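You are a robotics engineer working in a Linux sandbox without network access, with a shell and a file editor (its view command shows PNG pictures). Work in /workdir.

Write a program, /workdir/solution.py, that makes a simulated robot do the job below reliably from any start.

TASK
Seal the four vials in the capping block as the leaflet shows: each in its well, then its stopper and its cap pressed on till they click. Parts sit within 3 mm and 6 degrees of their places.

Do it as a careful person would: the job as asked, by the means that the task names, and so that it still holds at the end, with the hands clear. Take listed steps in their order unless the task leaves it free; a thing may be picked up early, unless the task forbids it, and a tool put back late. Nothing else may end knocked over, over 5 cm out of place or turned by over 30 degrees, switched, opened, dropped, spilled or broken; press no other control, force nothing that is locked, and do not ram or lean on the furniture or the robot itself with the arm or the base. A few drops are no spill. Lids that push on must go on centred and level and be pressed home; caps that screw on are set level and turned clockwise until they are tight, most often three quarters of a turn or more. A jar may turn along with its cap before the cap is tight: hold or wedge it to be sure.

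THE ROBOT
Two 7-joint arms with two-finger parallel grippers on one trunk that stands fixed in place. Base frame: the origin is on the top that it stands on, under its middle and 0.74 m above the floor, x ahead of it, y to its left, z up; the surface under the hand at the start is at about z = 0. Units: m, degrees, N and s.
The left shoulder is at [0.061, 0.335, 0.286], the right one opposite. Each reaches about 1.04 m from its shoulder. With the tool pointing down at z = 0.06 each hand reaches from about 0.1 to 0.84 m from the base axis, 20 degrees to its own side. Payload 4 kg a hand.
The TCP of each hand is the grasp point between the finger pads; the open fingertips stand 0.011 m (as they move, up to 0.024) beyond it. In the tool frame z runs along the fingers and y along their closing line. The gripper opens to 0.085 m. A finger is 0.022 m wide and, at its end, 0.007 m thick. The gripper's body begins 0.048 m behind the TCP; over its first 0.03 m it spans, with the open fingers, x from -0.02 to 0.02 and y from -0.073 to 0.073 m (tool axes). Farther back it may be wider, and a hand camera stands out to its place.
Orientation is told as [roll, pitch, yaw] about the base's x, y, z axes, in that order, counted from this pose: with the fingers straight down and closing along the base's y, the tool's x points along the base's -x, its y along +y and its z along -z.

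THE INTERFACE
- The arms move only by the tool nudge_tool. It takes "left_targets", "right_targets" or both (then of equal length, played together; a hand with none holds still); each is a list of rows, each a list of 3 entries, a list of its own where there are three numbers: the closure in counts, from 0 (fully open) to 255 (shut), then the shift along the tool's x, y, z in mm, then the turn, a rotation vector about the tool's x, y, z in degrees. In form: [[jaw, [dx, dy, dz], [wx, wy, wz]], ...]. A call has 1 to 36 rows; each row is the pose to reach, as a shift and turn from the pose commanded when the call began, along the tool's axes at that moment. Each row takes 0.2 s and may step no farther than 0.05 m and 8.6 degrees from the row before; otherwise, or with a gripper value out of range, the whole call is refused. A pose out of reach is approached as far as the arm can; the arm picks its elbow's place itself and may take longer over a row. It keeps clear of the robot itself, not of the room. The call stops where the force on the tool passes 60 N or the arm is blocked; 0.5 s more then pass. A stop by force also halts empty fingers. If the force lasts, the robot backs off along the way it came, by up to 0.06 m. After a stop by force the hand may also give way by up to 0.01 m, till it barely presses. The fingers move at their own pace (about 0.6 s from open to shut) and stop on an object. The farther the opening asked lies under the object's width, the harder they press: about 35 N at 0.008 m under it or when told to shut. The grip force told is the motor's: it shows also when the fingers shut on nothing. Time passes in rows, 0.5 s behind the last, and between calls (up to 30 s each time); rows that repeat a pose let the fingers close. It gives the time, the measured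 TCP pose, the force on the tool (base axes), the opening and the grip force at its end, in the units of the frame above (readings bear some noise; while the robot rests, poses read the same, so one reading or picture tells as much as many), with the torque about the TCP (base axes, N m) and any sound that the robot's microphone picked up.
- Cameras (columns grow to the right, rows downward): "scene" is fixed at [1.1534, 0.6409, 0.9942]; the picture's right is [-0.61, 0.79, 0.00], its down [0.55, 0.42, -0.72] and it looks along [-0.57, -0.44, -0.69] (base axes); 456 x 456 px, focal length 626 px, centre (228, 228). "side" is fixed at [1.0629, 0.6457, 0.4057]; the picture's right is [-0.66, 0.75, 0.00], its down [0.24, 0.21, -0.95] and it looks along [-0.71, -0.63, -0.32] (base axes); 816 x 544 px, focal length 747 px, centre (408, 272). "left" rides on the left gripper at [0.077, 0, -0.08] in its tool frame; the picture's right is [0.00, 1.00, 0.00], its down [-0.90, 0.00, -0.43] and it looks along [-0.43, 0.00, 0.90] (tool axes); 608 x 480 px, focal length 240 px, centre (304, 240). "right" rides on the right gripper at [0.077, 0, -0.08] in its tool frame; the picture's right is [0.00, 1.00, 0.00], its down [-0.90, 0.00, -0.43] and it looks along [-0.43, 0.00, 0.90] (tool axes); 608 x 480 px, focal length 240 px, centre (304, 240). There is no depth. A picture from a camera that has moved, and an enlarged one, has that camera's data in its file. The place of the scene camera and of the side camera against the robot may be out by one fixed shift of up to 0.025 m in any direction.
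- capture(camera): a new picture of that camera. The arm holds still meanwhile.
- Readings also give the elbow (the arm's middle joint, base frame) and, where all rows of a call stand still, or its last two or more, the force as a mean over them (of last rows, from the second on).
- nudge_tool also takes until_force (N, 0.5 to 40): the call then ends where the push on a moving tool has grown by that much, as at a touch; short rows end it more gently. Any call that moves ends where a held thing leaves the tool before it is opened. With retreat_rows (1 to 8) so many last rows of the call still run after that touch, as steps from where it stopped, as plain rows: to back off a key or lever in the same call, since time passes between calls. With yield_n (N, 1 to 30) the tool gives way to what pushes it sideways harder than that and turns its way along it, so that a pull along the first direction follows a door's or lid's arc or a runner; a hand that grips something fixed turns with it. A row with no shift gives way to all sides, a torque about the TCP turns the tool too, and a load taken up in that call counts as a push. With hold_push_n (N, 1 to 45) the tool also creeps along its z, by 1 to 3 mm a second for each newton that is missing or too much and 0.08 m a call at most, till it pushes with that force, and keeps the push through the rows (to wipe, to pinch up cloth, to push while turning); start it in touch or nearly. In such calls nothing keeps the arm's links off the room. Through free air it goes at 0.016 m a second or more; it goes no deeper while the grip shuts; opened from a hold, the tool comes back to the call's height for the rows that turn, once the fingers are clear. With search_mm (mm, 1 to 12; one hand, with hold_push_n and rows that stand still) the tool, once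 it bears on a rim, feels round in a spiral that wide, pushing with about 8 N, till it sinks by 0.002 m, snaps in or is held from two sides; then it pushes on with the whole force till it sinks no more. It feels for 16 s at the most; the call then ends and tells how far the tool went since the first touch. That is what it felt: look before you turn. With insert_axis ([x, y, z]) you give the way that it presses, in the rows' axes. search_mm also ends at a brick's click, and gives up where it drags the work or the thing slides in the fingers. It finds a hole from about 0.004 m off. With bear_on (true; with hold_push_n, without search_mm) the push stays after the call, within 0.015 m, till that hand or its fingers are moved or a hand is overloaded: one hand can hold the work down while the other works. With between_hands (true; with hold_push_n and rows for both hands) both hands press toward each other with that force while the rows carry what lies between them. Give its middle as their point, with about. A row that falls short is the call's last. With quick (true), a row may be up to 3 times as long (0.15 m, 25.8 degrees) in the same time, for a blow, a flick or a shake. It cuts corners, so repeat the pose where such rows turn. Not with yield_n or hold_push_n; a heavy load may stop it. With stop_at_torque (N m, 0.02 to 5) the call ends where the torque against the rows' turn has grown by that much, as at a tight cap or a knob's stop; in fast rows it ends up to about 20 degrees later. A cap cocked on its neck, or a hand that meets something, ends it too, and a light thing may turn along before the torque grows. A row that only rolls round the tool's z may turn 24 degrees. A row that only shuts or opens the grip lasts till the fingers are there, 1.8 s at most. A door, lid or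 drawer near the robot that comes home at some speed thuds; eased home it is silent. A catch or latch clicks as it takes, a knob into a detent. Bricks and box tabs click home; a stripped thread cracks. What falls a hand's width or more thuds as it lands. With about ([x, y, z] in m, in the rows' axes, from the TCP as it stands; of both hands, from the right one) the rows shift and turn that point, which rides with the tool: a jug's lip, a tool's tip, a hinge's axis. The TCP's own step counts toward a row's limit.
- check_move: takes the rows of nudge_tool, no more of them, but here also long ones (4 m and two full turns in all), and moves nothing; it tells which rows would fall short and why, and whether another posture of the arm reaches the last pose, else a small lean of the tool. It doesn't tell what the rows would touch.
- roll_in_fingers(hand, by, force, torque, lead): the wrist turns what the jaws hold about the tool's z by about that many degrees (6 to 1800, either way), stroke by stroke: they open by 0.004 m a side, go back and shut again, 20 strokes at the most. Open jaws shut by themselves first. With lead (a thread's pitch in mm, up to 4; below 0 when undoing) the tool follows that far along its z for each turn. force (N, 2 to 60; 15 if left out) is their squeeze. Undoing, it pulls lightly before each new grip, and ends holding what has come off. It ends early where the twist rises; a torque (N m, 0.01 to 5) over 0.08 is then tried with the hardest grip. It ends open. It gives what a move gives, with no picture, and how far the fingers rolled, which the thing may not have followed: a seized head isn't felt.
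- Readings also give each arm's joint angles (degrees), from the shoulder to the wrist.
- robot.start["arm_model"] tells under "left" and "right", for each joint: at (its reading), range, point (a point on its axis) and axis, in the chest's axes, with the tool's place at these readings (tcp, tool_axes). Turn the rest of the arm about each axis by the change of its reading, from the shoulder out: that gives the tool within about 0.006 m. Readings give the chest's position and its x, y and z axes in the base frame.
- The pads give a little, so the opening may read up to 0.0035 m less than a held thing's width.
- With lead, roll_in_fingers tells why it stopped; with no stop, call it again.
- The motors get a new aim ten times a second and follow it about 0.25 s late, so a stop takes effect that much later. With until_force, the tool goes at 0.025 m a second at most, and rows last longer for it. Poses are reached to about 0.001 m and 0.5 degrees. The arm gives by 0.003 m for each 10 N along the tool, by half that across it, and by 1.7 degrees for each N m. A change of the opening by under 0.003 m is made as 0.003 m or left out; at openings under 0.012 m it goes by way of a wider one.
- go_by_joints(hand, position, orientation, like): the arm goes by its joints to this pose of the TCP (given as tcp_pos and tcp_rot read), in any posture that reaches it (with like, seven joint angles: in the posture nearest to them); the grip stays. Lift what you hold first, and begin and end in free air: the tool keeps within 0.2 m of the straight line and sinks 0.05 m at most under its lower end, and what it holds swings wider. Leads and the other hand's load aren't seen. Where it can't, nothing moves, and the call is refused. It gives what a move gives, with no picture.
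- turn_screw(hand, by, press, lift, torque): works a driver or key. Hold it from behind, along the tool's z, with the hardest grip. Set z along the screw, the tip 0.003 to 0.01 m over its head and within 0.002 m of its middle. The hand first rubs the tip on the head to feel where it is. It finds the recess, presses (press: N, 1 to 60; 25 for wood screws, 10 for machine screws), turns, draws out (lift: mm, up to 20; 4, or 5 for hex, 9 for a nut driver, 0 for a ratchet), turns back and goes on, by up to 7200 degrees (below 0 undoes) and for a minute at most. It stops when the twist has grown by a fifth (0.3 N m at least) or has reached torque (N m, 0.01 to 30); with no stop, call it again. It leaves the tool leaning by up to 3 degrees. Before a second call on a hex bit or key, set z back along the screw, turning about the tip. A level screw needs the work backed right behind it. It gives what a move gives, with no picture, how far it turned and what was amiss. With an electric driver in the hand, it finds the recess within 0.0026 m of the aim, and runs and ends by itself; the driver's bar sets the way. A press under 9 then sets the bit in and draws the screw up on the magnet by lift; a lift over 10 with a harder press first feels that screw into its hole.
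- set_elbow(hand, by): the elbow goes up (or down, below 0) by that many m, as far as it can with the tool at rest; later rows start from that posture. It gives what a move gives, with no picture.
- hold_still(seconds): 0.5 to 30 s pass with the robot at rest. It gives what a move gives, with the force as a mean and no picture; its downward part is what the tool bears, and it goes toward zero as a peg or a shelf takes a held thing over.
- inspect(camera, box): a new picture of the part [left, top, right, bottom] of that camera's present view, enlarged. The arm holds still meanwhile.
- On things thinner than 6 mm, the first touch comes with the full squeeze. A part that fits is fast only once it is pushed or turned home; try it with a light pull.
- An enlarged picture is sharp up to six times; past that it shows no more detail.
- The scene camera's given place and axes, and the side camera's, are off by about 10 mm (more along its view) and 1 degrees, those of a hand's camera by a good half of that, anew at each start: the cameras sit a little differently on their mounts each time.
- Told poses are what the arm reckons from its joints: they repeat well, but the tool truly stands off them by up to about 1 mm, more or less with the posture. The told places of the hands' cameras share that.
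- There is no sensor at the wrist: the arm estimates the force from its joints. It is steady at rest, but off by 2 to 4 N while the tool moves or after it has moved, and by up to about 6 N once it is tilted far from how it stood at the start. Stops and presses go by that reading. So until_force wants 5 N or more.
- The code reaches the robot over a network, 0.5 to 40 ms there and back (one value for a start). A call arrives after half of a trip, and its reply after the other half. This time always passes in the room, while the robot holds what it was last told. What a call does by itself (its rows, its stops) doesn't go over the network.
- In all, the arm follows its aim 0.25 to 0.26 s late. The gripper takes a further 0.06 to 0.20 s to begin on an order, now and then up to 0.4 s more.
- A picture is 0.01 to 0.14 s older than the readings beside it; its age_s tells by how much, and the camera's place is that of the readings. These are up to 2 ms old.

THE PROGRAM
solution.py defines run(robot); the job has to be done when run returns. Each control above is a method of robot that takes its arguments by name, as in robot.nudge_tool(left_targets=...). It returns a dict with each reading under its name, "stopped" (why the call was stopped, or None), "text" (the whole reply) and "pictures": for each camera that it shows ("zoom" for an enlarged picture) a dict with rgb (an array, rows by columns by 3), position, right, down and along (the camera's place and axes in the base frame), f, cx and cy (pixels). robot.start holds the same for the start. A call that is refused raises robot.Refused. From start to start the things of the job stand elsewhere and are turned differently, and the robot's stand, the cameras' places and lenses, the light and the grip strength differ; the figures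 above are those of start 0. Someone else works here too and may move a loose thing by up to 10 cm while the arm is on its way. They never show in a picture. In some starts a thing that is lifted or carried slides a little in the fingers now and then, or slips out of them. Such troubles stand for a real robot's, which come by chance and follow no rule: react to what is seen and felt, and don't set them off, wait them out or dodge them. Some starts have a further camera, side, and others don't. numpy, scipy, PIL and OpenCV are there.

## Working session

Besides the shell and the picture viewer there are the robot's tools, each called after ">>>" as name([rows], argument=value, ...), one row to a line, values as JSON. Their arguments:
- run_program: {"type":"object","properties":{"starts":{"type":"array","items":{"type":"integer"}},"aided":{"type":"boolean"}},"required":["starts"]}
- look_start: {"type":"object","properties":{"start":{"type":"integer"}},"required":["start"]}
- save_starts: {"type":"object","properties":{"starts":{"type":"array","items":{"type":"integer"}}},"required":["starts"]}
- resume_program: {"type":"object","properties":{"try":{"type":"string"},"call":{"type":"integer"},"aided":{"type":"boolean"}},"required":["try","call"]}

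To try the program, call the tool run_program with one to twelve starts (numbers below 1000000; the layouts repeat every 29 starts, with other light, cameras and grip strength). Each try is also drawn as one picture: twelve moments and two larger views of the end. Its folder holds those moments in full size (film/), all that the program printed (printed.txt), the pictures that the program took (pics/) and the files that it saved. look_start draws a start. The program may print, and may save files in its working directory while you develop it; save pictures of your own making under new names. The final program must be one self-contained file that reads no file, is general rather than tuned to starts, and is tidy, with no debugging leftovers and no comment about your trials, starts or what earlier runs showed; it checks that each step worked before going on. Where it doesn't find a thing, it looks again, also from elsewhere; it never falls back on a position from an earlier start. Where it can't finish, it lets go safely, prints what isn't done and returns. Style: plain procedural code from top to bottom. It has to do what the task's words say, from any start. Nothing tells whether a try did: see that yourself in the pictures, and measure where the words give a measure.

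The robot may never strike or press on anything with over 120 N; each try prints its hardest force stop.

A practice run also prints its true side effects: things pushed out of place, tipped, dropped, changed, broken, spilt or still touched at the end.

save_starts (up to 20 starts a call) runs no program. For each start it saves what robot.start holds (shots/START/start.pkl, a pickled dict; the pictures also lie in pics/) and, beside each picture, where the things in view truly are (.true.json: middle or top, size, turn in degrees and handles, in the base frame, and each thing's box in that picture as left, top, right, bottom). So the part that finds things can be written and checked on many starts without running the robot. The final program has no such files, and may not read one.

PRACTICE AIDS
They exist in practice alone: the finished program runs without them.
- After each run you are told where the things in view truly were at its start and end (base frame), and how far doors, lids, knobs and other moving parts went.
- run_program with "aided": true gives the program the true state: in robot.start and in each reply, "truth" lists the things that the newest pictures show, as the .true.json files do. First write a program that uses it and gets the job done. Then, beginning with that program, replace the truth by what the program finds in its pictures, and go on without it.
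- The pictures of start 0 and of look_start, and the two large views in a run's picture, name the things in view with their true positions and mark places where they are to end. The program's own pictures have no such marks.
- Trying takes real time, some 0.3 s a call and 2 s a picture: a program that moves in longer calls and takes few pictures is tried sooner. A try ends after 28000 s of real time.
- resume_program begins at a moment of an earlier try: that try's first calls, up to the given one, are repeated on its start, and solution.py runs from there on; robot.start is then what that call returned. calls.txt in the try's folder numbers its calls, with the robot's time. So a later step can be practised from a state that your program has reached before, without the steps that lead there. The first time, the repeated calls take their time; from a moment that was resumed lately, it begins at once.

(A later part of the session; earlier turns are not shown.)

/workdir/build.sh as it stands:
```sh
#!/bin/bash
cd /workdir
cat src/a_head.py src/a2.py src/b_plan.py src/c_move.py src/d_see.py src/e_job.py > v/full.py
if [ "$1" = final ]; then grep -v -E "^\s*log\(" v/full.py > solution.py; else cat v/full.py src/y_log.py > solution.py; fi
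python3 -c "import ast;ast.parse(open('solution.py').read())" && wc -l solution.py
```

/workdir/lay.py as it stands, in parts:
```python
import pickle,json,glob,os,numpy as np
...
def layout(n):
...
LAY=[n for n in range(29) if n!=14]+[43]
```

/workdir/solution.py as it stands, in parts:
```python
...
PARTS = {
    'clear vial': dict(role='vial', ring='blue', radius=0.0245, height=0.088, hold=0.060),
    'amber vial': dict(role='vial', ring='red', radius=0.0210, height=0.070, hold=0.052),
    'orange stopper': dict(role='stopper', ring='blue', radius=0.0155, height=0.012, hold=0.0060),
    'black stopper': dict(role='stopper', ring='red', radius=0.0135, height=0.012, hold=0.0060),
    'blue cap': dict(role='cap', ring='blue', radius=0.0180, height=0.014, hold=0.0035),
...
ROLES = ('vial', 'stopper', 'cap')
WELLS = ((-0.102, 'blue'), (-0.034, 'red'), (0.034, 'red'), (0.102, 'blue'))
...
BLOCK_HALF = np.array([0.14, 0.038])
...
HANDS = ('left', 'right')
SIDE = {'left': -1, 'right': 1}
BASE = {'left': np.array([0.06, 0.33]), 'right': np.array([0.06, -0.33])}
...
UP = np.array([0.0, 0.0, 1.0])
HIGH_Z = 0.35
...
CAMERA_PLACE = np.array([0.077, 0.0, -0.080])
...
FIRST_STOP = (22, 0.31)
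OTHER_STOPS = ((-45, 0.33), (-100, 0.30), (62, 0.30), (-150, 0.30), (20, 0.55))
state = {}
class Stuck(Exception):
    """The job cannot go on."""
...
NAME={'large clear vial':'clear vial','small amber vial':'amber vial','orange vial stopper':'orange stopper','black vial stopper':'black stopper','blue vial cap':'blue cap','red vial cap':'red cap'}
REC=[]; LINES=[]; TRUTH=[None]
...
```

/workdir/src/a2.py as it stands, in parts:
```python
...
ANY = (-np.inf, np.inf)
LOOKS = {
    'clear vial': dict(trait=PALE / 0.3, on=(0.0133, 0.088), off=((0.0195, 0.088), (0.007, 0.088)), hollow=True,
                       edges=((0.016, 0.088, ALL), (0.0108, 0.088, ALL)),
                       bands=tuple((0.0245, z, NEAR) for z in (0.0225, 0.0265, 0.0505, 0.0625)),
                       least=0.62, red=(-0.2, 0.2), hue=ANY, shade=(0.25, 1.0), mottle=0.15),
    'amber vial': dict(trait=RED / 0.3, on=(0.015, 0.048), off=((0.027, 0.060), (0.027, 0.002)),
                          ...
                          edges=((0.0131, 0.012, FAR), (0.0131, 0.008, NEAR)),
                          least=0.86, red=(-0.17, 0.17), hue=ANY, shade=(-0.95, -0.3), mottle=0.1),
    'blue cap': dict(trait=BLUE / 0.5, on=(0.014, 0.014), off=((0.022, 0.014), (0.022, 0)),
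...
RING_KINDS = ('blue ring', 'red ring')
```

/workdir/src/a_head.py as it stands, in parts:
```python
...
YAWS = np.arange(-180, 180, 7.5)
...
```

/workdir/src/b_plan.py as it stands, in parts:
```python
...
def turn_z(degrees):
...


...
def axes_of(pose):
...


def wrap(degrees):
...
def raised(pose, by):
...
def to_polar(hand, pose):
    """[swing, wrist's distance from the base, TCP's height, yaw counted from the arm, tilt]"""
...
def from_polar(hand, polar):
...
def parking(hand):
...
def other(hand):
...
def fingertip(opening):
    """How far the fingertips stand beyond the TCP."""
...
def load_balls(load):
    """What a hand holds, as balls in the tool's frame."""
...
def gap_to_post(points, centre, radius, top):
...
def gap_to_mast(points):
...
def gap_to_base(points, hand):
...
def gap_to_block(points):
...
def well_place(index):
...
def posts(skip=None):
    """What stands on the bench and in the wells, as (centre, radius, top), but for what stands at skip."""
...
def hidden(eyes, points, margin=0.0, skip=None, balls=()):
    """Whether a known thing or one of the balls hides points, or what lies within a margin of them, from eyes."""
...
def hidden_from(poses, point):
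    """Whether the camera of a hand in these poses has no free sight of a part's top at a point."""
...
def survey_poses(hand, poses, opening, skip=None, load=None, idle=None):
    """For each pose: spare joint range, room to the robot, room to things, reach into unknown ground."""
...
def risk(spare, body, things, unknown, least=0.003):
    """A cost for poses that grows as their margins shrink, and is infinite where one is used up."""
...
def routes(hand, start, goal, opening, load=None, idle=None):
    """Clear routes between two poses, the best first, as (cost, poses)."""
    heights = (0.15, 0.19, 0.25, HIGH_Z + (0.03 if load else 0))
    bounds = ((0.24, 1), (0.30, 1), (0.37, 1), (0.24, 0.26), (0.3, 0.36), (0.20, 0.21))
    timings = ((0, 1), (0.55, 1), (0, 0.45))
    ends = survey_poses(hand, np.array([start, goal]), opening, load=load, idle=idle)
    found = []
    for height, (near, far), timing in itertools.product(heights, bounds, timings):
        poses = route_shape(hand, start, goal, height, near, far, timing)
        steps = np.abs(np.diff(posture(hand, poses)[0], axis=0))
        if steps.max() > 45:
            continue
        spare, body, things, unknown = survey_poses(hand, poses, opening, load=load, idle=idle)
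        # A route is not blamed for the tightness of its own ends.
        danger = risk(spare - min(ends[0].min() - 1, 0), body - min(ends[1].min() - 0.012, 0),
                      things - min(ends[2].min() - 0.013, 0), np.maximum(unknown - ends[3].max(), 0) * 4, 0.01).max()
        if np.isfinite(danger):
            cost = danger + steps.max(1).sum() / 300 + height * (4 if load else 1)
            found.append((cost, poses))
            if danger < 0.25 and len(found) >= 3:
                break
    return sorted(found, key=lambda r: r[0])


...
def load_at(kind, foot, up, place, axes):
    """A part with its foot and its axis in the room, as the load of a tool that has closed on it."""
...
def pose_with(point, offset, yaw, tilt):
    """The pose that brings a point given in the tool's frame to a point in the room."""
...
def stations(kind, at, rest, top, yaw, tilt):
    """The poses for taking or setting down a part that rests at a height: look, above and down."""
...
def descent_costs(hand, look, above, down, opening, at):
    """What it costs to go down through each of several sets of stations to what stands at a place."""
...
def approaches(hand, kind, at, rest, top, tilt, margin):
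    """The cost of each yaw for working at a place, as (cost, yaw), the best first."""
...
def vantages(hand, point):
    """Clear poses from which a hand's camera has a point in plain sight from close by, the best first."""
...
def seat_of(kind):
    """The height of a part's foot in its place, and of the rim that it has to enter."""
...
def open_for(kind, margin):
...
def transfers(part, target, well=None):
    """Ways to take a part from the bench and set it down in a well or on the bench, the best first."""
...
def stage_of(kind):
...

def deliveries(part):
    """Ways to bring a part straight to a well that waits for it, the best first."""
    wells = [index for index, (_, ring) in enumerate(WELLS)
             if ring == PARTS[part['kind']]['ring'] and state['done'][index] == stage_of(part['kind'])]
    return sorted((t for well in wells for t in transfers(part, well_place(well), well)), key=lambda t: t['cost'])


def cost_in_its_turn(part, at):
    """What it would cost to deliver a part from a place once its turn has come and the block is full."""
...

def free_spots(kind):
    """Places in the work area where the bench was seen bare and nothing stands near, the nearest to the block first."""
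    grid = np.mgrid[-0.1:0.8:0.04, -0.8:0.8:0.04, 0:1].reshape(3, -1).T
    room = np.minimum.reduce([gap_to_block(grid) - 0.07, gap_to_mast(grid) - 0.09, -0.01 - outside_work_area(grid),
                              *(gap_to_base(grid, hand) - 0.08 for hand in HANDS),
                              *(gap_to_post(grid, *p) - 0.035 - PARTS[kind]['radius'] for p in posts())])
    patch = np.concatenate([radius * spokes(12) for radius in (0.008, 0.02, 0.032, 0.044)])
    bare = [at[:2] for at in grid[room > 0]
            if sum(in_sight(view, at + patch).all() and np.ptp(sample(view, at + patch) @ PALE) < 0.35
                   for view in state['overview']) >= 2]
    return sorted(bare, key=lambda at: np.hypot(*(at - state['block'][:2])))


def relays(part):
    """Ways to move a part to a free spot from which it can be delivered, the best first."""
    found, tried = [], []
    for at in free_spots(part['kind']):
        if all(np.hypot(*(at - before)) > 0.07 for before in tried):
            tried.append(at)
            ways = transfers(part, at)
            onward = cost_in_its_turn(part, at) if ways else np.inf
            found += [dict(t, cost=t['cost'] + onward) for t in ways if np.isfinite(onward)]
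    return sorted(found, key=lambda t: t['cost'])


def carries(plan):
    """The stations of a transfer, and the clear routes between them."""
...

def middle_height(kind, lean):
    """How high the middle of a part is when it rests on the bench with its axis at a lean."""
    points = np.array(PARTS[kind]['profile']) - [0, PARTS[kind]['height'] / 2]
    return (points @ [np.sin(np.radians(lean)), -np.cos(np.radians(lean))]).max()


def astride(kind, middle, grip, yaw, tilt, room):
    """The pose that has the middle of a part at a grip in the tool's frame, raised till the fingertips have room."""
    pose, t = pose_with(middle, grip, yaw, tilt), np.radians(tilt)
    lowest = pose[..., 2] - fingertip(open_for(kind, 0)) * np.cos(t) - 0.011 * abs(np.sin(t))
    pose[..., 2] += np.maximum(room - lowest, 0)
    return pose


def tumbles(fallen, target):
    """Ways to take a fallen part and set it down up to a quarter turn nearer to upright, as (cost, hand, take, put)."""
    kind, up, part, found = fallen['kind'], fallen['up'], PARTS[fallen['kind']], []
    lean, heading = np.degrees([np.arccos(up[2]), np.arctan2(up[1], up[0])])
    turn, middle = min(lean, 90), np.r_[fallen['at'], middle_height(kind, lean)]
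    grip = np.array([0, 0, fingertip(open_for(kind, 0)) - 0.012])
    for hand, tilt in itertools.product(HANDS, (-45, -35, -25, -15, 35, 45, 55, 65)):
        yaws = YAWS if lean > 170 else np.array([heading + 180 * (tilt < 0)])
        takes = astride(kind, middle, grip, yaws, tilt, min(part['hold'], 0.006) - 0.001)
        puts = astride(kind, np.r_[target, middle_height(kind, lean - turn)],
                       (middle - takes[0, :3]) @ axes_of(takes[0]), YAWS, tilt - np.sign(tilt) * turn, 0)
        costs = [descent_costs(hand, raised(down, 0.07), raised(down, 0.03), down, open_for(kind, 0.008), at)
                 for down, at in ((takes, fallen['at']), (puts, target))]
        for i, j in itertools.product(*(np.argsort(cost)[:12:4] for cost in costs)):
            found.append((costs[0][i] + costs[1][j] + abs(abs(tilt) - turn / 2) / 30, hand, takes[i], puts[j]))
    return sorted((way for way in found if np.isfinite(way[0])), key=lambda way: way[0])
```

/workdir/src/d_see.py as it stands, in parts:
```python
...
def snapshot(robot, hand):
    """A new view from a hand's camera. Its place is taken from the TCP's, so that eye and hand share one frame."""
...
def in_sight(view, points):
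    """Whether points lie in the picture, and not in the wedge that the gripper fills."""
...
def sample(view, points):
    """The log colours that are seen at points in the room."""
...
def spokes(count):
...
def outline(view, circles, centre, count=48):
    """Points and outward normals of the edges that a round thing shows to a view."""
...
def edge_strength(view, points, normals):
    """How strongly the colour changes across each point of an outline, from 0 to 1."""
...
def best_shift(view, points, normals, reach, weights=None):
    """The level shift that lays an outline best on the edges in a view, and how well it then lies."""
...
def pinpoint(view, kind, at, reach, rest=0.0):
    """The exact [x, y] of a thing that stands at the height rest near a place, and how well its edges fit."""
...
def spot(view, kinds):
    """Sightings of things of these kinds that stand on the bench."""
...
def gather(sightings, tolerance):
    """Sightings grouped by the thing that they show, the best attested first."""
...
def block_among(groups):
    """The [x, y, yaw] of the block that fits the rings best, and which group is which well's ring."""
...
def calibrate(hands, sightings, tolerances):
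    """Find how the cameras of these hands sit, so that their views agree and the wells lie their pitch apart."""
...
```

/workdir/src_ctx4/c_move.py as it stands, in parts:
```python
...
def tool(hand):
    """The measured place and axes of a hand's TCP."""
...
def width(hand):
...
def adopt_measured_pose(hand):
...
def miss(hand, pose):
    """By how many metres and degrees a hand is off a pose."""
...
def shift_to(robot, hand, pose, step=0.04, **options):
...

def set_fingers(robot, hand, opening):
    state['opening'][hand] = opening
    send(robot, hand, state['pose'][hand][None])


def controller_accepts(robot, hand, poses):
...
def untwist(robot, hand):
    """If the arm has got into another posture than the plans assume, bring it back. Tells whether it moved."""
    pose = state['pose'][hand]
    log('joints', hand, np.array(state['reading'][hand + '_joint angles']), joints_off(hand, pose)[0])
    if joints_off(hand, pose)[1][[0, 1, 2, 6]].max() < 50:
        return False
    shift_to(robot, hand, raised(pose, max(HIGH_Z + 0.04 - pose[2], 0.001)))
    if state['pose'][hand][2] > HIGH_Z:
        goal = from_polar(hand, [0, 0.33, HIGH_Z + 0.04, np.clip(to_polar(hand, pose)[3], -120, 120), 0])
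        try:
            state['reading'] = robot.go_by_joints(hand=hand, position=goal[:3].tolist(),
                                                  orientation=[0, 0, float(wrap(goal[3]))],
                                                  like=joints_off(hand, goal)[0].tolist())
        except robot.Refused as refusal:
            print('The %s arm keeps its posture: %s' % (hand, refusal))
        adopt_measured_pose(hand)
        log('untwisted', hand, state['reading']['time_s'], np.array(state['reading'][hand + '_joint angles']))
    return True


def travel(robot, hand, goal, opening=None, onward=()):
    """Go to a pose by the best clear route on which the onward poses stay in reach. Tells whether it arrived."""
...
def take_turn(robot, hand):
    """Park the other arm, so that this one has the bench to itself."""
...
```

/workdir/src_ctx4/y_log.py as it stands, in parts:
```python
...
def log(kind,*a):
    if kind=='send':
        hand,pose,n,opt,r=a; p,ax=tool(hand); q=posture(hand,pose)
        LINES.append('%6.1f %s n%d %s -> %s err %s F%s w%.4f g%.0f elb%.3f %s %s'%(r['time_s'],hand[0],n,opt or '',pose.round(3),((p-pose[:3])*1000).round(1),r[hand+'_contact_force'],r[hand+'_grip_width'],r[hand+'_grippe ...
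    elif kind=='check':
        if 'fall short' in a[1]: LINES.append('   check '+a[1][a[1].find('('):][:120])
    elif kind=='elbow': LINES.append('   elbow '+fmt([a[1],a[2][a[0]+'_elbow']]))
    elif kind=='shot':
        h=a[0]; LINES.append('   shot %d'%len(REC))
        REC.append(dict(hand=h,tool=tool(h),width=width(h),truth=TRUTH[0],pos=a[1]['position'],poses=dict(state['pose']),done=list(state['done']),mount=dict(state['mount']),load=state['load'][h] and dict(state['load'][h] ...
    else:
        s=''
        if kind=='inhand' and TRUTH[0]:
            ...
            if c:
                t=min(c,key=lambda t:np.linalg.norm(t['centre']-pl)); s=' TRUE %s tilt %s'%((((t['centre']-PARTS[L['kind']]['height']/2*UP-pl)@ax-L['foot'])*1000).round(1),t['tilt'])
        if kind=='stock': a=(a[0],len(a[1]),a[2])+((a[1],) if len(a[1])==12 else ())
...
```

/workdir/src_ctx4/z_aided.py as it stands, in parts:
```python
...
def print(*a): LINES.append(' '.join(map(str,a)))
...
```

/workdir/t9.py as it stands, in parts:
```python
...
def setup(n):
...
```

```bash
cd /workdir && python3 - <<'EOF'
def sub(path, old, new, count=1):
    s=open(path).read(); assert s.count(old)>=1,(path,old); open(path,'w').write(s.replace(old,new,count))
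sub('src/a2.py',"least=0.86, red=(-0.17, 0.17), hue=ANY, shade=(-0.95, -0.3), mottle=0.1)","least=0.86, red=(-0.17, 0.17), hue=ANY, shade=(-0.95, -0.3), mottle=0.1, sharp=0.6)")
s=open('src/d_see.py').read().rstrip('\n')
s+='''


def convincing(group, views):
    """Whether a thing showed, with sharp edges, in enough of the views that should have shown it."""
    top = np.r_[group['at'], group['seen'][0]['z']]
    chances = sum(in_sight(view, top) and np.hypot(*(view['place'] - top)[:2]) < 0.45
                  and not hidden(view['place'], top, skip=top[:2]) for view in views)
    return (len(group['seen']) > max(1, 0.4 * chances)
            and np.mean([s['fit'] for s in group['seen']]) > LOOKS[group['kind']].get('sharp', 0))


def find_well(view, well):
    """The middle of a well as the rings in a close view place it, or None if the block is not where it was."""
    (place, axes), balls = tool(view['hand']), load_balls(state['load'][view['hand']])
    balls[:, :3] = place + balls[:, :3] @ axes.T
    rings = [LOOKS[ring + ' ring'] for _, ring in WELLS]
    edges = [outline(view, ring['edges'], np.r_[well_place(index), 0]) for index, ring in enumerate(rings)]
    points, normals = np.concatenate(edges, 1)
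    shown = in_sight(view, points) & ~hidden(view['place'], points, balls=balls)
    if shown.sum() < 15:
        return None
    nearness = (0.05 + np.linalg.norm(points[:, :2] - well_place(well), axis=1)) ** -2
    shift, fit = best_shift(view, points[shown], normals[shown], 0.004, nearness[shown])
    points, onto = points + np.r_[shift, 0], np.tile(np.repeat([0.002, -0.002], 48), 4)[:, None] * normals
    traits = np.repeat([ring['trait'] for ring in rings], 96, 0)
    coloured = np.sum((sample(view, points + onto) - sample(view, points - onto)) * traits, 1) > 0.5
    log('rings', shift * 1000, fit, shown.sum(), coloured[shown].mean())
    return well_place(well) + shift if fit > 0.42 and coloured[shown].mean() > 0.62 else None


def find_top(view, kind, near):
    """The middle of a part that sits in a well near a place, or None if the view does not show it there."""
    at, fit = pinpoint(view, kind, near, 0.003, seat_of(kind)[0] - (0.001 if stage_of(kind) else 0))
    log('top', kind, (at - near) * 1000, fit)
    return at if fit > 0.4 and np.hypot(*(at - near)) < 0.003 else None


def sense_slide(view):
    """Correct the place of the held part if a view shows that it has slid along the fingers since it was taken."""
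    load, (place, axes) = state['load'][view['hand']], tool(view['hand'])
    look = LOOKS[load['kind']]
    points, normals = outline(view, look['edges'][:2] + look.get('bands', ()), place + axes @ load['foot'])
    free = np.abs(normals @ axes[:, 1]) < 0.75
    shifts = load.get('seems', 0) + np.linspace(-1, 1, 73) * (0.009 if 'seems' in load else 0.003)
    fit = edge_strength(view, points[free] + shifts[:, None, None] * axes[:, 2], normals[free]).mean(1)
    slid = shifts[fit.argmax()] - load.setdefault('seems', shifts[fit.argmax()])
    if abs(slid) > 0.0015 and fit.max() > fit[36] + 0.05:
        load['foot'] = load['foot'] + [0, 0, slid]
    log('inhand', view['hand'], slid * 1000, fit.max(), fit[36])
'''
open('src/d_see.py','w').write(s)
EOF
cat > src/e_job.py <<'EOF'


# ---------------------------------------------------------------- finding things

def missing_kinds():
    """The kinds of which fewer parts are known on the bench than the wells still need."""
    kinds = []
    for kind, part in PARTS.items():
        needed = sum(ring == part['ring'] and done <= stage_of(kind) for (_, ring), done in zip(WELLS, state['done']))
        known = sum(thing['kind'] == kind for thing in state['parts'] + [*filter(None, state['load'].values())])
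        kinds += [kind] * (needed - known)
    return kinds


def extend_work_area(places):
    state['ground'] += places
    state['area'] = ConvexHull(state['ground']).equations


def add_part(kind, at, up=UP):
    """Enter a part on the bench, with the radius and the height of a post that encloses it."""
    radius, height = PARTS[kind]['radius'], PARTS[kind]['height']
    size = (radius, height) if abs(up[2]) > 0.99 else (np.hypot(radius, height / 2), 2 * radius)
    state['parts'].append(dict(kind=kind, at=at, up=up, size=size, cost=None))
    return state['parts'][-1]


def remove_part(part):
    state['parts'] = [p for p in state['parts'] if p is not part]


def vacant(at):
    """Whether a place on the bench is taken by nothing that is known."""
    return gap_to_block(np.r_[at, 0]) > 0.008 and all(np.hypot(*(at - p['at'])) > 0.025 for p in state['parts'])


def take_stock(sightings, views):
    """Enter the block and the missing parts where several views agree on them. Tells whether all is known."""
    groups = [g for g in gather(sightings, 0.008) if len(g['seen']) > 1]
    block, wells = block_among(groups)
    if len(wells) > 2:
        if state['block'] is not None:
            block[2] = state['block'][2] + wrap(2 * (block[2] - state['block'][2])) / 2
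        state.update(block=block, block_found=True)
        extend_work_area([block[:2] + turn_z(block[2])[:2, :2] @ (BLOCK_HALF * corner)
                          for corner in itertools.product((-1, 1), repeat=2)])
    if not state['block_found']:
        return False
    for group in groups:
        if group['kind'] in missing_kinds() and vacant(group['at']) and convincing(group, views):
            extend_work_area([add_part(group['kind'], group['at'])['at']])
    log('stock', state['block'], [(p['kind'], p['at']) for p in state['parts']], missing_kinds())
    return not missing_kinds()


def not_found():
    return Stuck('not found: ' + ', '.join(missing_kinds() if state['block_found'] else ['the block']))


def turned_views(robot, hand, swing, out):
    """Views from one place high over the bench, with the hand turned all the way round."""
    sense = 1 if to_polar(hand, state['pose'][hand])[3] > 0 else -1
    for turn in sense * np.arange(150, -151, -60):
        if travel(robot, hand, from_polar(hand, [swing, out, HIGH_Z, turn, 0]), None if state['load'][hand] else 0):
            yield snapshot(robot, hand)


def close_views(robot, hand, point):
    """Views of a point from close by, each from another side."""
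    eyes = []
    for pose in vantages(hand, point):
        eye = pose[:3] + axes_of(pose) @ CAMERA_PLACE
        if all(np.linalg.norm(eye - before) > 0.09 for before in eyes):
            eyes.append(eye)
            if travel(robot, hand, pose, 0):
                yield snapshot(robot, hand)


def lookouts(stops, near):
    """The stops of both hands as (hand, swing, distance), the nearest to a place first."""
    found = [(hand, swing * SIDE[hand], out) for hand in HANDS for swing, out in stops]
    return sorted(found, key=lambda s: np.hypot(*(from_polar(s[0], [*s[1:], 0, 0, 0])[:2] - near)))


def survey(robot):
    """Find the block and the twelve parts, and learn from the same views how the cameras sit."""
    swing, out = FIRST_STOP
    for hand in HANDS:
        rise(robot, hand, HIGH_Z)
    for hand in 2 * sorted(HANDS, key=lambda h: -SIDE[h] * state['pose'][h][1]):
        untwist(robot, hand)
        turn = 150 if to_polar(hand, state['pose'][hand])[3] > 0 else -150
        travel(robot, hand, from_polar(hand, [swing * SIDE[hand], out, HIGH_Z, turn, 0]), 0)
    state['overview'] = [view for hand in HANDS for view in turned_views(robot, hand, swing * SIDE[hand], out)]
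    sightings = [s for view in state['overview'] for s in spot(view, LOOKS)]
    calibrate(HANDS, sightings, (0.035, 0.015, 0.008))
    centre = np.median([g['at'] for g in gather(sightings, 0.008) if len(g['seen']) > 1] or [[0.3, 0]], 0)
    stops = lookouts(OTHER_STOPS, centre)
    while not take_stock(sightings, state['overview']):
        if not stops:
            raise not_found()
        hand, swing, out = stops.pop(0)
        take_turn(robot, hand)
        views = list(turned_views(robot, hand, swing, out))
        state['overview'] += views
        sightings += [s for view in views for s in spot(view, LOOKS)]
        calibrate(HANDS, sightings, (0.025, 0.012, 0.008))
        state.update(parts=[], ground=[np.zeros(2)], block=None, block_found=False)
    for hand in sorted(HANDS, key=lambda h: -np.hypot(*(BASE[h] - state['block'][:2]))):
        tune_camera(robot, hand, sightings)


def tune_camera(robot, hand, sightings):
    """Refine a camera's mount from four close views of the block, each with the hand turned another way."""
    take_turn(robot, hand)
    sense = 1 if to_polar(hand, state['pose'][hand])[3] > 0 else -1
    places = [well_place(index) for index in range(4)] + [p['at'] for p in state['parts']]
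    close = []
    for index, turn in enumerate(sense * np.array([135, 45, -45, -135])):
        polar = [[*to_polar(hand, np.r_[at, 0, 0, 0])[:2], z, turn + more, 0]
                 for at in places for z in (0.16, 0.21) for more in (-20, 0, 20)]
        poses = from_polar(hand, polar)
        cost = (risk(*survey_poses(hand, poses, 0), least=0.02) + 5 * poses[:, 2]
                + 8 * np.linalg.norm(poses[:, :2] - well_place((1, 0, 3, 2)[index]), axis=1))
        if np.isfinite(cost.min()) and travel(robot, hand, poses[cost.argmin()], 0):
            close += spot(snapshot(robot, hand), LOOKS)
    if close:
        calibrate((hand,), sightings + close, (0.012, 0.005))
    log('mount', hand, len(close), state['mount'][hand])


def search(robot, hand, near, dropped=False):
    """Look again for whatever has gone from its place: first from above that place, then from elsewhere."""
    swing, out = to_polar(hand, np.r_[near, 0, 0, 0])[:2]
    stops = [(hand, swing, np.clip(out, 0.3, 0.55)), *lookouts((FIRST_STOP, *OTHER_STOPS), near)]
    sightings, views, examined = [], [], []
    for looker, swing, out in stops:
        if state['load'][other(looker)]:
            continue
        take_turn(robot, looker)
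        for view in turned_views(robot, looker, swing, out):
            views.append(view)
            sightings += spot(view, missing_kinds() if state['block_found'] else RING_KINDS)
            if not dropped and take_stock(sightings, views):
                return
        if state['block_found'] and recover(robot, views, near, examined):
            return
    raise not_found()


def sight_part(view, part):
    """Correct the place of a part by a close view. Tells whether the part is still there."""
    for group in gather(spot(view, [part['kind']]), 0.005):
        if np.hypot(*(group['at'] - part['at'])) < 0.008:
            log('pick', part['kind'], part['at'], group['at'])
            part['at'] = group['at']
            return True
    log('pick', part['kind'], part['at'], None)
    return False


# ---------------------------------------------------------------- taking and placing

def holds(hand):
    load = state['load'][hand]
    return load is not None and abs(width(hand) - load['span']) < 0.004


def pick(robot, plan):
    """From the look pose, take the part and lift it. Tells whether the fingers closed on it."""
    hand, part, kind = plan['hand'], plan['part'], plan['part']['kind']
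    height = PARTS[kind]['height']
    if not hidden_from(state['pose'][hand], np.r_[part['at'], height]) and not sight_part(snapshot(robot, hand), part):
        return False
    _, above, down = stations(kind, part['at'], 0, height, plan['take'], plan['tilt'])
    shift_to(robot, hand, above)
    if not hidden_from(above, np.r_[part['at'], height]):
        at, fit = pinpoint(snapshot(robot, hand), kind, part['at'], 0.003)
        log('again', (at - part['at']) * 1000, fit)
        if fit < 0.3 or np.hypot(*(at - part['at'])) > 0.0025:
            return False
    shift_to(robot, hand, down, 0.006, until_force=12)
    if miss(hand, down)[0] < 0.003:
        set_fingers(robot, hand, open_for(kind, -0.004))
        state['load'][hand] = load_at(kind, np.r_[part['at'], 0], UP, *tool(hand))
    if not holds(hand):
        let_go(robot, hand, kind, above[2])
        return False
    if not hidden_from(down, np.r_[part['at'], height]):
        sense_slide(snapshot(robot, hand))
    shift_to(robot, hand, above, 0.012)
    return True


def let_go(robot, hand, kind, height):
    """Open the fingers and rise straight to a height."""
    state['load'][hand] = None
    set_fingers(robot, hand, max(open_for(kind, 0.005), width(hand)))
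    rise(robot, hand, height, 0.02)


def lower(robot, hand, at, seat):
    """Lower the held part till it bears. Tells how far its foot then is above the seat's floor."""
    load, (yaw, tilt) = state['load'][hand], state['pose'][hand][3:]
    shift_to(robot, hand, pose_with(np.r_[at, seat[1] + 0.008], load['foot'], yaw, tilt))
    for _ in range(3):
        if not holds(hand):
            return np.inf
        free = shift_to(robot, hand, pose_with(np.r_[at, seat[0] - 0.0015], load['foot'], yaw, tilt), 0.004,
                        until_force=7)
        if holds(hand) and (free or foot_height(hand) - seat[0] > 0.002):
            sense_slide(snapshot(robot, hand))
        log('lower', hand, (foot_height(hand) - seat[0]) * 1000)
        if not free or foot_height(hand) - seat[0] < 0.001:
            break
    return foot_height(hand) - seat[0]


def foot_height(hand):
    place, axes = tool(hand)
    return (place + axes @ state['load'][hand]['foot'])[2]


def carry(robot, plan, at, seat):
    """Bring the held part to the look pose over a place, at the planned yaw or else another."""
    hand, kind = plan['hand'], plan['part']['kind']
    ways = approaches(hand, kind, at, *seat, plan['tilt'], 0.005)
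    planned = [yaw for _, yaw in ways if abs(wrap(yaw - plan['put'])) < 1]
    for yaw in planned + [yaw for _, yaw in ways[::3][:5]]:
        look, above, down = stations(kind, at, *seat, yaw, plan['tilt'])
        if not holds(hand) or travel(robot, hand, look, None, (above, down)):
            return holds(hand)
    return False


def set_on_bench(robot, plan, at):
    """Set the held part down on the bench. Tells whether it stands there."""
    hand, kind = plan['hand'], plan['part']['kind']
    if not carry(robot, plan, at, (0, PARTS[kind]['height'])):
        return False
    look = state['pose'][hand]
    lower(robot, hand, at, (0, 0.01))
    if not holds(hand):
        return False
    let_go(robot, hand, kind, look[2])
    add_part(kind, at)
    return True


def set_in_well(robot, plan):
    """Set the held part in its place in a well and let go of it. Tells whether it sits there."""
    hand, well, kind = plan['hand'], plan['well'], plan['part']['kind']
    tries, play = (1, 0.0035) if stage_of(kind) else (2, 0.008)
    for _ in range(4):
        if not tries or not carry(robot, plan, well_place(well), plan['seat']):
            return False
        look, view = state['pose'][hand], snapshot(robot, hand)
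        at = find_well(view, well)
        if at is None:
            state['block_found'] = False
            search(robot, hand, state['block'][:2])
            continue
        state['block'][:2] += at - well_place(well)
        top = find_top(view, kind_for(well, stage_of(kind) - 1), at) if stage_of(kind) else None
        plan['target'], state['clicks'], tries = at if top is None else top, 0, tries - 1
        sense_slide(view)
        height = lower(robot, hand, plan['target'], plan['seat'])
        slipped = not holds(hand)
        if slipped or height < play:
            let_go(robot, hand, kind, look[2])
            return not slipped or find_top(snapshot(robot, hand), kind, plan['target']) is not None
        shift_to(robot, hand, look, 0.02)
    return False


def press(robot, plan):
    """Press a stopper or a cap home with the shut fingertips. Tells whether it clicked."""
    hand, kind = plan['hand'], plan['part']['kind']
    look, top = state['pose'][hand], plan['seat'][0] + PARTS[kind]['height']
    tip = np.array([-0.011 * np.sign(plan['tilt']), 0, fingertip(0)])
    touch = pose_with(np.r_[plan['target'], top], tip, *look[3:])
    set_fingers(robot, hand, 0)
    for force in (26, 34, 40):
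        shift_to(robot, hand, raised(touch, 0.005))
        shift_to(robot, hand, raised(touch, -0.03), 0.003, until_force=force)
        log('pressed', hand, (state['pose'][hand][2] - touch[2]) * 1000, state['clicks'])
        if state['clicks']:
            break
    shift_to(robot, hand, look, 0.02)
    return state['clicks'] > 0


# ---------------------------------------------------------------- standing up what has fallen

def turn_over(robot, fallen):
    """Take a fallen part, turn it toward upright and set it down on a free spot. Tells where it was left."""
    kind, spots = fallen['kind'], spread(free_spots(fallen['kind'], 0.02))
    ways = sorted((way for at in spots[:6] for way in tumbles(fallen, at)), key=lambda way: way[0])
    log('tumbles', kind, fallen['at'], fallen['up'], len(spots), [way[0] for way in ways[:3]])
    for _, hand, take, put in ways[:30]:
        foot = np.r_[fallen['at'], middle_height(kind, lean_of(fallen))] - fallen['up'] * PARTS[kind]['height'] / 2
        load = load_at(kind, foot, fallen['up'], take[:3], axes_of(take))
        over, onward = raised(take, 0.07), (take, raised(put, 0.07), put)
        if not routes(hand, over, onward[1], load['span'], load, parking(other(hand))):
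            continue
        take_turn(robot, hand)
        if not travel(robot, hand, over, open_for(kind, 0.01), (take,)):
            continue
        log('tumble', hand, take, put)
        remove_part(fallen)
        shift_to(robot, hand, take, 0.008, until_force=12)
        set_fingers(robot, hand, open_for(kind, -0.009))
        if width(hand) > 0.5 * load['span']:
            state['load'][hand] = dict(load, span=width(hand))
            shift_to(robot, hand, over, 0.012)
        if holds(hand):
            down = put if travel(robot, hand, onward[1], None, (put,)) else take
            if holds(hand) and (down is put or travel(robot, hand, over)):
                shift_to(robot, hand, raised(down, 0.02), 0.02)
                shift_to(robot, hand, raised(down, -0.004), 0.004, until_force=7)
        left = tool(hand)[0]
        let_go(robot, hand, kind, left[2] + 0.07)
        return left[:2]
    raise Stuck('no way to stand the fallen %s up' % kind)


def recover(robot, views, near, examined):
    return False


# ---------------------------------------------------------------- the job

def perform(robot, plan):
    """Carry out one transfer. Tells whether it got as far as the part, so that the plans have to be made anew."""
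    hand, part, well, kind = plan['hand'], plan['part'], plan['well'], plan['part']['kind']
    take, put, ways = carries(plan)
    if not ways:
        return False
    log('plan', kind, part['at'], well, hand, plan['tilt'], plan['take'], plan['put'], plan['cost'], plan['target'])
    take_turn(robot, hand)
    top, there = np.r_[part['at'], PARTS[kind]['height']], True
    if hidden_from(take[0], top):
        there = any(sight_part(view, part) for view in itertools.islice(close_views(robot, hand, top), 2))
    if there and not (travel(robot, hand, take[0], open_for(kind, 0.008), take[1:])
                      and any(controller_accepts(robot, hand, np.array([take[0], *way, *put])) for way in ways[:3])):
        return False
    state['failures'].append((part['at'], (hand, plan['tilt'])))
    remove_part(part)
    if not (there and pick(robot, plan)):
        search(robot, hand, part['at'])
    elif not (set_on_bench(robot, plan, plan['target']) if well is None else set_in_well(robot, plan)):
        put_back(robot, plan)
    elif well is not None:
        if stage_of(kind) and not press(robot, plan):
            raise Stuck('the %s did not click' % kind)
        state['done'][well] += 1
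    return True


def put_back(robot, plan):
    """After a transfer that went wrong, set the part back on the bench, or find it if it has slipped out."""
    hand, part = plan['hand'], plan['part']
    if set_on_bench(robot, dict(plan, put=plan['take']), part['at']):
        return
    if holds(hand):
        raise Stuck('no way to set the %s down' % part['kind'])
    place = tool(hand)[0]
    let_go(robot, hand, part['kind'], place[2] + 0.03)
    search(robot, hand, place[:2], dropped=True)


def plans():
    """All that could be done next, the most pressing first: awkward parts are moved while there is room."""
    for part in state['parts']:
        if part['cost'] is None:
            part['cost'] = cost_in_its_turn(part, part['at'])
        if part['cost'] > 4.5:
            yield from [t for t in relays(part) if t['cost'] < part['cost']][:8]
    due = [part for part in state['parts'] if stage_of(part['kind']) == min(state['done'])]
    yield from sorted((t for part in due for t in deliveries(part)), key=lambda t: t['cost'])[:40]
    yield from sorted((t for part in due for t in relays(part)), key=lambda t: t['cost'])[:40]


def withdraw(robot):
    """Set down whatever is still held, and take both hands clear."""
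    for hand in HANDS:
        if holds(hand):
            start = state['pose'][hand]
            shift_to(robot, hand, raised(start, -start[2]), 0.005, until_force=7)
            let_go(robot, hand, state['load'][hand]['kind'], start[2])
        state['load'][hand] = None
    for hand in sorted(HANDS, key=lambda h: h != state['active']):
        if miss(hand, parking(hand))[0] > 0.02 and not travel(robot, hand, parking(hand)):
            rise(robot, hand, 0.2)


def seal_vials(robot):
    survey(robot)
    for _ in range(40):
        if min(state['done']) == len(ROLES):
            return
        if not any(perform(robot, plan) for plan in plans()):
            raise Stuck('no way to bring a %s to its well' % ROLES[min(state['done'])])


def run(robot):
    state.update(reading=robot.start, aim={}, pose={}, active=None, clicks=0, opening=dict.fromkeys(HANDS, 0.085),
                 load=dict.fromkeys(HANDS), mount=dict.fromkeys(HANDS, np.zeros(7)),
                 block=None, block_found=False, parts=[], done=[0] * 4, ground=[np.zeros(2)], failures=[])
    for hand in HANDS:
        adopt_measured_pose(hand)
    for step in (seal_vials, withdraw):
        try:
            step(robot)
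        except (Stuck, robot.Refused) as trouble:
            print('Stopped:', trouble)
    for number, done in enumerate(state['done'], 1):
        if done < len(ROLES):
            print('Not done in well %d: %s' % (number, ', '.join(ROLES[done:])))
    if min(state['done']) == len(ROLES):
        print('All four vials are sealed.')
EOF
python3 - <<'EOF'
def sub(path, old, new, count=1):
    s=open(path).read(); assert s.count(old)>=1,(path,old); open(path,'w').write(s.replace(old,new,count))
C='/workdir/src/c_move.py'
sub(C,'''def set_fingers(''','''def rise(robot, hand, height, step=0.04):
    pose = state['pose'][hand]
    shift_to(robot, hand, raised(pose, max(height - pose[2], 0.001)), step)


def set_fingers(''')
sub(C,"    shift_to(robot, hand, raised(pose, max(HIGH_Z + 0.04 - pose[2], 0.001)))\n","    rise(robot, hand, HIGH_Z + 0.04)\n")
B='/workdir/src/b_plan.py'
sub(B,'''def deliveries(part):''','''def kind_for(well, stage):
    return next(kind for kind, part in PARTS.items() if part['ring'] == WELLS[well][1] and stage_of(kind) == stage)


def deliveries(part):''')
sub(B,'''    wells = [index for index, (_, ring) in enumerate(WELLS)
             if ring == PARTS[part['kind']]['ring'] and state['done'][index] == stage_of(part['kind'])]
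''','''    wells = [well for well, done in enumerate(state['done']) if done < 3 and kind_for(well, done) == part['kind']]
''')
sub(B,'''def free_spots(kind):
    """Places in the work area where the bench was seen bare and nothing stands near, the nearest to the block first."""''','''def free_spots(radius):
    """Places well apart where the bench was seen bare and nothing stands near, the nearest to the block first."""''')
sub(B,"- 0.035 - PARTS[kind]['radius'] for","- 0.035 - radius for")
sub(B,"patch = np.concatenate([radius * spokes(12) for radius in","patch = np.concatenate([out * spokes(12) for out in")
sub(B,'''    return sorted(bare, key=lambda at: np.hypot(*(at - state['block'][:2])))
''','''    spots = []
    for at in sorted(bare, key=lambda at: np.hypot(*(at - state['block'][:2]))):
        if all(np.hypot(*(at - before)) > 0.07 for before in spots):
            spots.append(at)
    return spots
''')
sub(B,'''    found, tried = [], []
    for at in free_spots(part['kind']):
        if all(np.hypot(*(at - before)) > 0.07 for before in tried):
            tried.append(at)
            ways = transfers(part, at)
            onward = cost_in_its_turn(part, at) if ways else np.inf
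            found += [dict(t, cost=t['cost'] + onward) for t in ways if np.isfinite(onward)]
''','''    found = []
    for at in free_spots(PARTS[part['kind']]['radius']):
        ways = transfers(part, at)
        onward = cost_in_its_turn(part, at) if ways else np.inf
        found += [dict(t, cost=t['cost'] + onward) for t in ways if np.isfinite(onward)]
''')
sub(B,'''def middle_height(''','''def lean_of(part):
    return np.degrees(np.arccos(np.clip(part['up'][2], -1, 1)))


def middle_height(''')
sub(B,"    lean, heading = np.degrees([np.arccos(up[2]), np.arctan2(up[1], up[0])])\n","    lean, heading = lean_of(fallen), np.degrees(np.arctan2(up[1], up[0]))\n")
sub('/workdir/src/e_job.py',"spread(free_spots(fallen['kind'], 0.02))","free_spots(PARTS[fallen['kind']]['radius'] + 0.01)")
Y='/workdir/src/y_log.py'
sub(Y,"s=' TRUE %s tilt %s'%((((t['centre']-PARTS[L['kind']]['height']/2*UP-pl)@ax-L['foot'])*1000).round(1),t['tilt'])","s=' TRUE %s tilt %s'%((((t['centre']-PARTS[L['kind']]['height']/2*UP-pl)@ax-L['foot'])*1000).round(1),t['tilt'])")
EOF
./build.sh; python3 -m pyflakes solution.py 2>/dev/null | head; cat t9.py | head -40
```

```text
1438 solution.py
import time,sys
exec(''.join(open('src/%s.py'%f).read() for f in('a_head','a2','b_plan','d_see')))
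from lay import *
np.set_printoptions(precision=2,suppress=True,linewidth=170)
in_sight=lambda v,p: np.ones(len(p),bool)
sample=lambda v,p: p*0
def setup(n):
    parts,block,leaf=layout(n)
    for p in parts: p['barred']=set()
    state.update(parts=parts,block=block,done=[0]*4,pose={h:parking(h) for h in HANDS},active=None,failures=[],overview=[0,0])
    cor=[block[:2]+turn_z(block[2])[:2,:2]@(BLOCK_HALF*[a,b]) for a in(-1,1) for b in(-1,1)]
    state['area']=ConvexHull([p['at'] for p in parts]+cor+[[0,0]]).equations
if __name__=='__main__':
  for n in [int(a) for a in sys.argv[1:]] or LAY:
    setup(n); t0=time.time(); out=[]; cs=[]
    for p in state['parts']:
        c=cost_in_its_turn(p,p['at']); cs.append(c)
        if c>4.5:
            R=relays(p); out.append('%s%s %.1f'%(p['kind'],p['at'],c)+(' relay %.1f %s%d to %s'%(R[0]['cost'],R[0]['hand'][0],R[0]['tilt'],R[0]['target']) if R else ' NO RELAY'))
    print(n,'%.0fs'%(time.time()-t0),'block',state['block'],'min %.1f med %.1f'%(min(cs),np.median(cs)),'spots',len(free_spots('clear vial')),''.join('\n     '+o for o in out),flush=True)
```

```bash
cd /workdir && python3 - <<'EOF'
def sub(path, old, new, count=1):
    s=open(path).read(); assert s.count(old)>=1,(path,old); open(path,'w').write(s.replace(old,new,count))
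sub('src/e_job.py','''        shift_to(robot, hand, take, 0.008, until_force=12)
        set_fingers(robot, hand, open_for(kind, -0.009))
        if width(hand) > 0.5 * load['span']:
''','''        shift_to(robot, hand, take, 0.008, until_force=12)
        if miss(hand, take)[0] < 0.004:
            set_fingers(robot, hand, open_for(kind, -0.009))
        if 0.55 < width(hand) / load['span'] < 1.1:
''')
sub('t9.py',"for p in parts: p['barred']=set()","for p in parts: p.update(up=UP,size=(PARTS[p['kind']]['radius'],PARTS[p['kind']]['height']))")
EOF
cat > t11.py <<'EOF'
from t9 import *
from multiprocessing import Pool
def one(seed):
    rng=np.random.default_rng(seed); n=list(LAY)[seed%len(LAY)]; setup(n)
    kind=['clear vial','amber vial','blue cap','red cap','orange stopper'][seed%5]
    st=stage_of(kind); state['done']=[st]*4; state['parts']=[p for p in state['parts'] if stage_of(p['kind'])>=st]
    p=[p for p in state['parts'] if p['kind']==kind][0]; state['parts']=[q for q in state['parts'] if q is not p]
    r,h=PARTS[kind]['radius'],PARTS[kind]['height']; R=np.hypot(r,h/2)
    while 1:
        at=p['at']+rng.uniform(0,1)*(state['block'][:2]-p['at'])+rng.normal(0,0.04,2); P=np.r_[at,0]
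        if min([gap_to_block(P),gap_to_mast(P),gap_to_base(P,'left'),gap_to_base(P,'right')]+[gap_to_post(P,*q) for q in posts()])>R*0.8: break
    a=rng.uniform(0,6.283); up=np.array([np.cos(a),np.sin(a),0]) if seed%5<3 else -UP
    f=dict(kind=kind,at=at,up=up,size=(R,2*r)); state['parts'].append(f); t0=time.time()
    W=sorted((w for s in free_spots(r+0.01)[:6] for w in tumbles(f,s)),key=lambda w:w[0])
    top=min(descent_costs(hh,*[raised(astride(kind,np.r_[at,r],np.array([0,0,0.01]),np.degrees(a)+np.array([0,180]),0,0.003),z) for z in(0.07,0.03,0)],open_for(kind,0.008),at).min() for hh in HANDS)
    return kind,n,at,round(np.degrees(a)),W[0][0] if W else np.inf,(W[0][1],W[0][2][4],W[0][3][4]) if W else None,top,time.time()-t0,float(gap_to_block(P))
if __name__=='__main__':
    O=Pool(2).map(one,range(200))
    for k in PARTS:
        c=np.array([o[4] for o in O if o[0]==k]); t=np.array([o[6] for o in O if o[0]==k])
        if len(c): print(k,len(c),'feasible',np.isfinite(c).mean(),'cost<6',(c<6).mean(),'or from top',np.isfinite(np.minimum(c,t)).mean(),np.median(c))
    print(np.mean([o[7] for o in O]))
    for o in [o for o in O if not o[4]<6][:25]: print(o[0],o[1],o[2],o[3],'%.1f'%o[4],'top %.1f'%o[6],'blk %.3f'%o[8])
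EOF
time python3 t11.py
```

```text
clear vial 40 feasible 0.525 cost<6 0.5 or from top 0.825 5.957666748828608
amber vial 40 feasible 0.475 cost<6 0.4 or from top 0.65 inf
orange stopper 40 feasible 0.85 cost<6 0.8 or from top 0.85 1.3895959597451446
blue cap 40 feasible 0.35 cost<6 0.35 or from top 0.7 inf
red cap 40 feasible 0.85 cost<6 0.85 or from top 0.875 1.1114064468707752
1.351544805765152
clear vial 5 [0.28 0.19] 147 7.3 top 2.1 blk 0.050
blue cap 7 [ 0.23 -0.11] 81 inf top inf blk 0.027
clear vial 10 [0.22 0.2 ] 248 inf top inf blk 0.065
blue cap 12 [ 0.17 -0.13] 241 inf top 1.1 blk 0.134
red cap 13 [0.09 0.02] 94 inf top inf blk 0.079
blue cap 18 [ 0.01 -0.08] 220 inf top inf blk 0.160
orange stopper 20 [ 0.16 -0.3 ] 223 inf top inf blk 0.034
amber vial 22 [0.24 0.17] 152 8.4 top 0.9 blk 0.051
blue cap 23 [ 0.1 -0.2] 235 inf top 1.2 blk 0.078
clear vial 26 [0.3  0.11] 132 inf top 0.2 blk 0.063
blue cap 28 [0.21 0.13] 116 inf top 2.5 blk 0.046
blue cap 3 [0.35 0.03] 116 inf top 0.2 blk 0.060
amber vial 7 [0.05 0.18] 145 inf top 0.2 blk 0.099
blue cap 8 [ 0.14 -0.2 ] 253 inf top inf blk 0.026
red cap 9 [0.13 0.07] 14 inf top inf blk 0.017
clear vial 11 [ 0.3  -0.21] 263 inf top 0.1 blk 0.075
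amber vial 12 [0.22 0.26] 122 inf top 1.6 blk 0.049
blue cap 13 [ 0.15 -0.  ] 251 inf top inf blk 0.022
clear vial 17 [0.38 0.21] 133 inf top 0.1 blk 0.094
amber vial 18 [0.12 0.08] 269 9.7 top 3.2 blk 0.047
red cap 20 [ 0.17 -0.41] 76 inf top inf blk 0.027
clear vial 22 [0.11 0.21] 96 inf top inf blk 0.110
amber vial 23 [0.17 0.19] 357 inf top 0.5 blk 0.051
blue cap 24 [0.1  0.12] 143 inf top 0.5 blk 0.138
amber vial 28 [0.26 0.1 ] 94 inf top 1.4 blk 0.088
real	2m16.888s
user	4m28.471s
sys	0m0.249s
```

```bash
cd /workdir && python3 - <<'EOF'
s=open('src/b_plan.py').read()
i=s.index('def astride(')
s=s[:i]+'''def astride(hand, kind, at, lean, grip, yaws, tilt, room):
    """Poses that have the middle of a resting part at a grip in the tool's frame, and what each costs.

    They are raised where the fingertips would have less than some room over the bench."""
    poses, t = pose_with(np.r_[at, middle_height(kind, lean)], grip, yaws, tilt), np.radians(tilt)
    lowest = poses[:, 2] - fingertip(open_for(kind, 0)) * np.cos(t) - 0.011 * abs(np.sin(t))
    poses[:, 2] += np.maximum(room - lowest, 0)
    return poses, descent_costs(hand, raised(poses, 0.07), raised(poses, 0.03), poses, open_for(kind, 0.008), at)


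def tumbles(fallen, target):
    """Ways to take a fallen part and set it down at a target, as (cost, hand, take, put), the best first.

    It is turned toward upright by a quarter turn at most, or else laid so that this can be done next."""
    kind, lean, found = fallen['kind'], lean_of(fallen), []
    heading, turn = np.degrees(np.arctan2(fallen['up'][1], fallen['up'][0])), min(lean, 90)
    grip, room = np.array([0, 0, fingertip(open_for(kind, 0)) - 0.012]), min(PARTS[kind]['hold'], 0.006) - 0.001
    moves = [(tilt, tilt - np.sign(tilt) * turn, 180 * (tilt < 0)) for tilt in (-45, -35, -25, -15, 35, 45, 55, 65)]
    moves += [(tilt, tilt, back) for tilt in (0, 25, -25) for back in (0, 180) if lean < 170]
    for hand, (first, last, back) in itertools.product(HANDS, moves):
        yaws = heading + back + np.array([0, -12, 12]) if lean < 170 else YAWS
        takes, take_costs = astride(hand, kind, fallen['at'], lean, grip, yaws, first, room)
        if not np.isfinite(take_costs.min()):
            continue
        held = (np.r_[fallen['at'], middle_height(kind, lean)] - takes[0, :3]) @ axes_of(takes[0])
        puts, put_costs = astride(hand, kind, target, lean - abs(last - first), held, YAWS, last, 0)
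        if first == last:
            put_costs += 4 + astride(hand, kind, target, lean, grip, YAWS - back, 45, room)[1]
        take_costs[1:] += 1.5 * (lean < 170)
        for i, j in itertools.product(np.argsort(take_costs)[:12:4], np.argsort(put_costs)[:12:4]):
            found.append((take_costs[i] + put_costs[j] + abs(first + last) / 60, hand, takes[i], puts[j]))
    return sorted((way for way in found if np.isfinite(way[0])), key=lambda way: way[0])
'''
open('src/b_plan.py','w').write(s)
s=open('t11.py').read()
i=s.index('    top=min('); j=s.index('    return kind')
s=s[:i]+'    top=np.inf\n'+s[j:]
s=s.replace('[:25]','[:0]').replace('cost<6','cost<12').replace('(c<6)','(c<12)')
open('t11.py','w').write(s)
EOF
time python3 t11.py
cat > src/z_data.py <<'EOF'


def true_part(kind, near):
    c=[t for t in TRUTH[0] or [] if NAME.get(t['name'])==kind]
    return min(c,key=lambda t:np.hypot(*(np.array(t['centre'][:2])-near))) if c else None
def observe(robot, kind, near, up, high):
    hand=state['active']
    swing,out=to_polar(hand,np.r_[near,0,0,0])[:2]
    t=None
    for v in itertools.islice(turned_views(robot,hand,swing,np.clip(out,0.3,0.55)),6 if high else 2):
        REC[-1].update(tag='high',kind=kind,up=up); t=true_part(kind,near) or t
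    at=np.array(t['centre'][:2]); log('note',kind,t['centre'],t['tilt'],t['yaw'],up)
    if t['tilt']<10: up=UP
    elif t['tilt']>170: up=-UP
    else:
        a=np.radians(t['tilt']); up=np.r_[up[:2]/max(np.hypot(*up[:2]),1e-6)*np.sin(a),np.cos(a)]
    part=add_part(kind,at,up)
    for v in itertools.islice(close_views(robot,hand,np.r_[at,0.01]),3):
        REC[-1].update(tag='close',kind=kind,up=up,at=at)
    return part
def seal_vials(robot):
    survey(robot)
    for kind in KINDS:
        part=min((p for p in state['parts'] if p['kind']==kind),key=lambda p:cost_in_its_turn(p,p['at']))
        real=UP
        for lie in ([-1,1] if 'vial' in kind else [-1,-1,1,1]):
            part['up']=real*lie
            try: near=turn_over(robot,part)
            except Stuck as e: print(e); part['up']=real; break
            take,put=LAST[0]
            real=axes_of(put)@axes_of(take).T@real
            part=observe(robot,kind,near,real,True); real=part['up']
            print(kind,lie,real.round(2))
_log=log; LAST=[None]
def log(kind,*a):
    if kind=='tumble': LAST[0]=a[1:]
    _log(kind,*a)
KINDS=['clear vial','blue cap','orange stopper']
EOF
./build.sh; cat src/z_data.py >> solution.py
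```

```text
clear vial 40 feasible 0.75 cost<12 0.75 or from top 0.75 4.347408925898691
amber vial 40 feasible 0.7 cost<12 0.7 or from top 0.7 5.7580424024284245
orange stopper 40 feasible 0.85 cost<12 0.85 or from top 0.85 1.3895959597451446
blue cap 40 feasible 0.75 cost<12 0.75 or from top 0.75 5.557924179526244
red cap 40 feasible 0.85 cost<12 0.85 or from top 0.85 1.1114064468707752
1.1067872500419618
1447 solution.py
real	1m52.376s
user	3m40.597s
sys	0m0.201s
```

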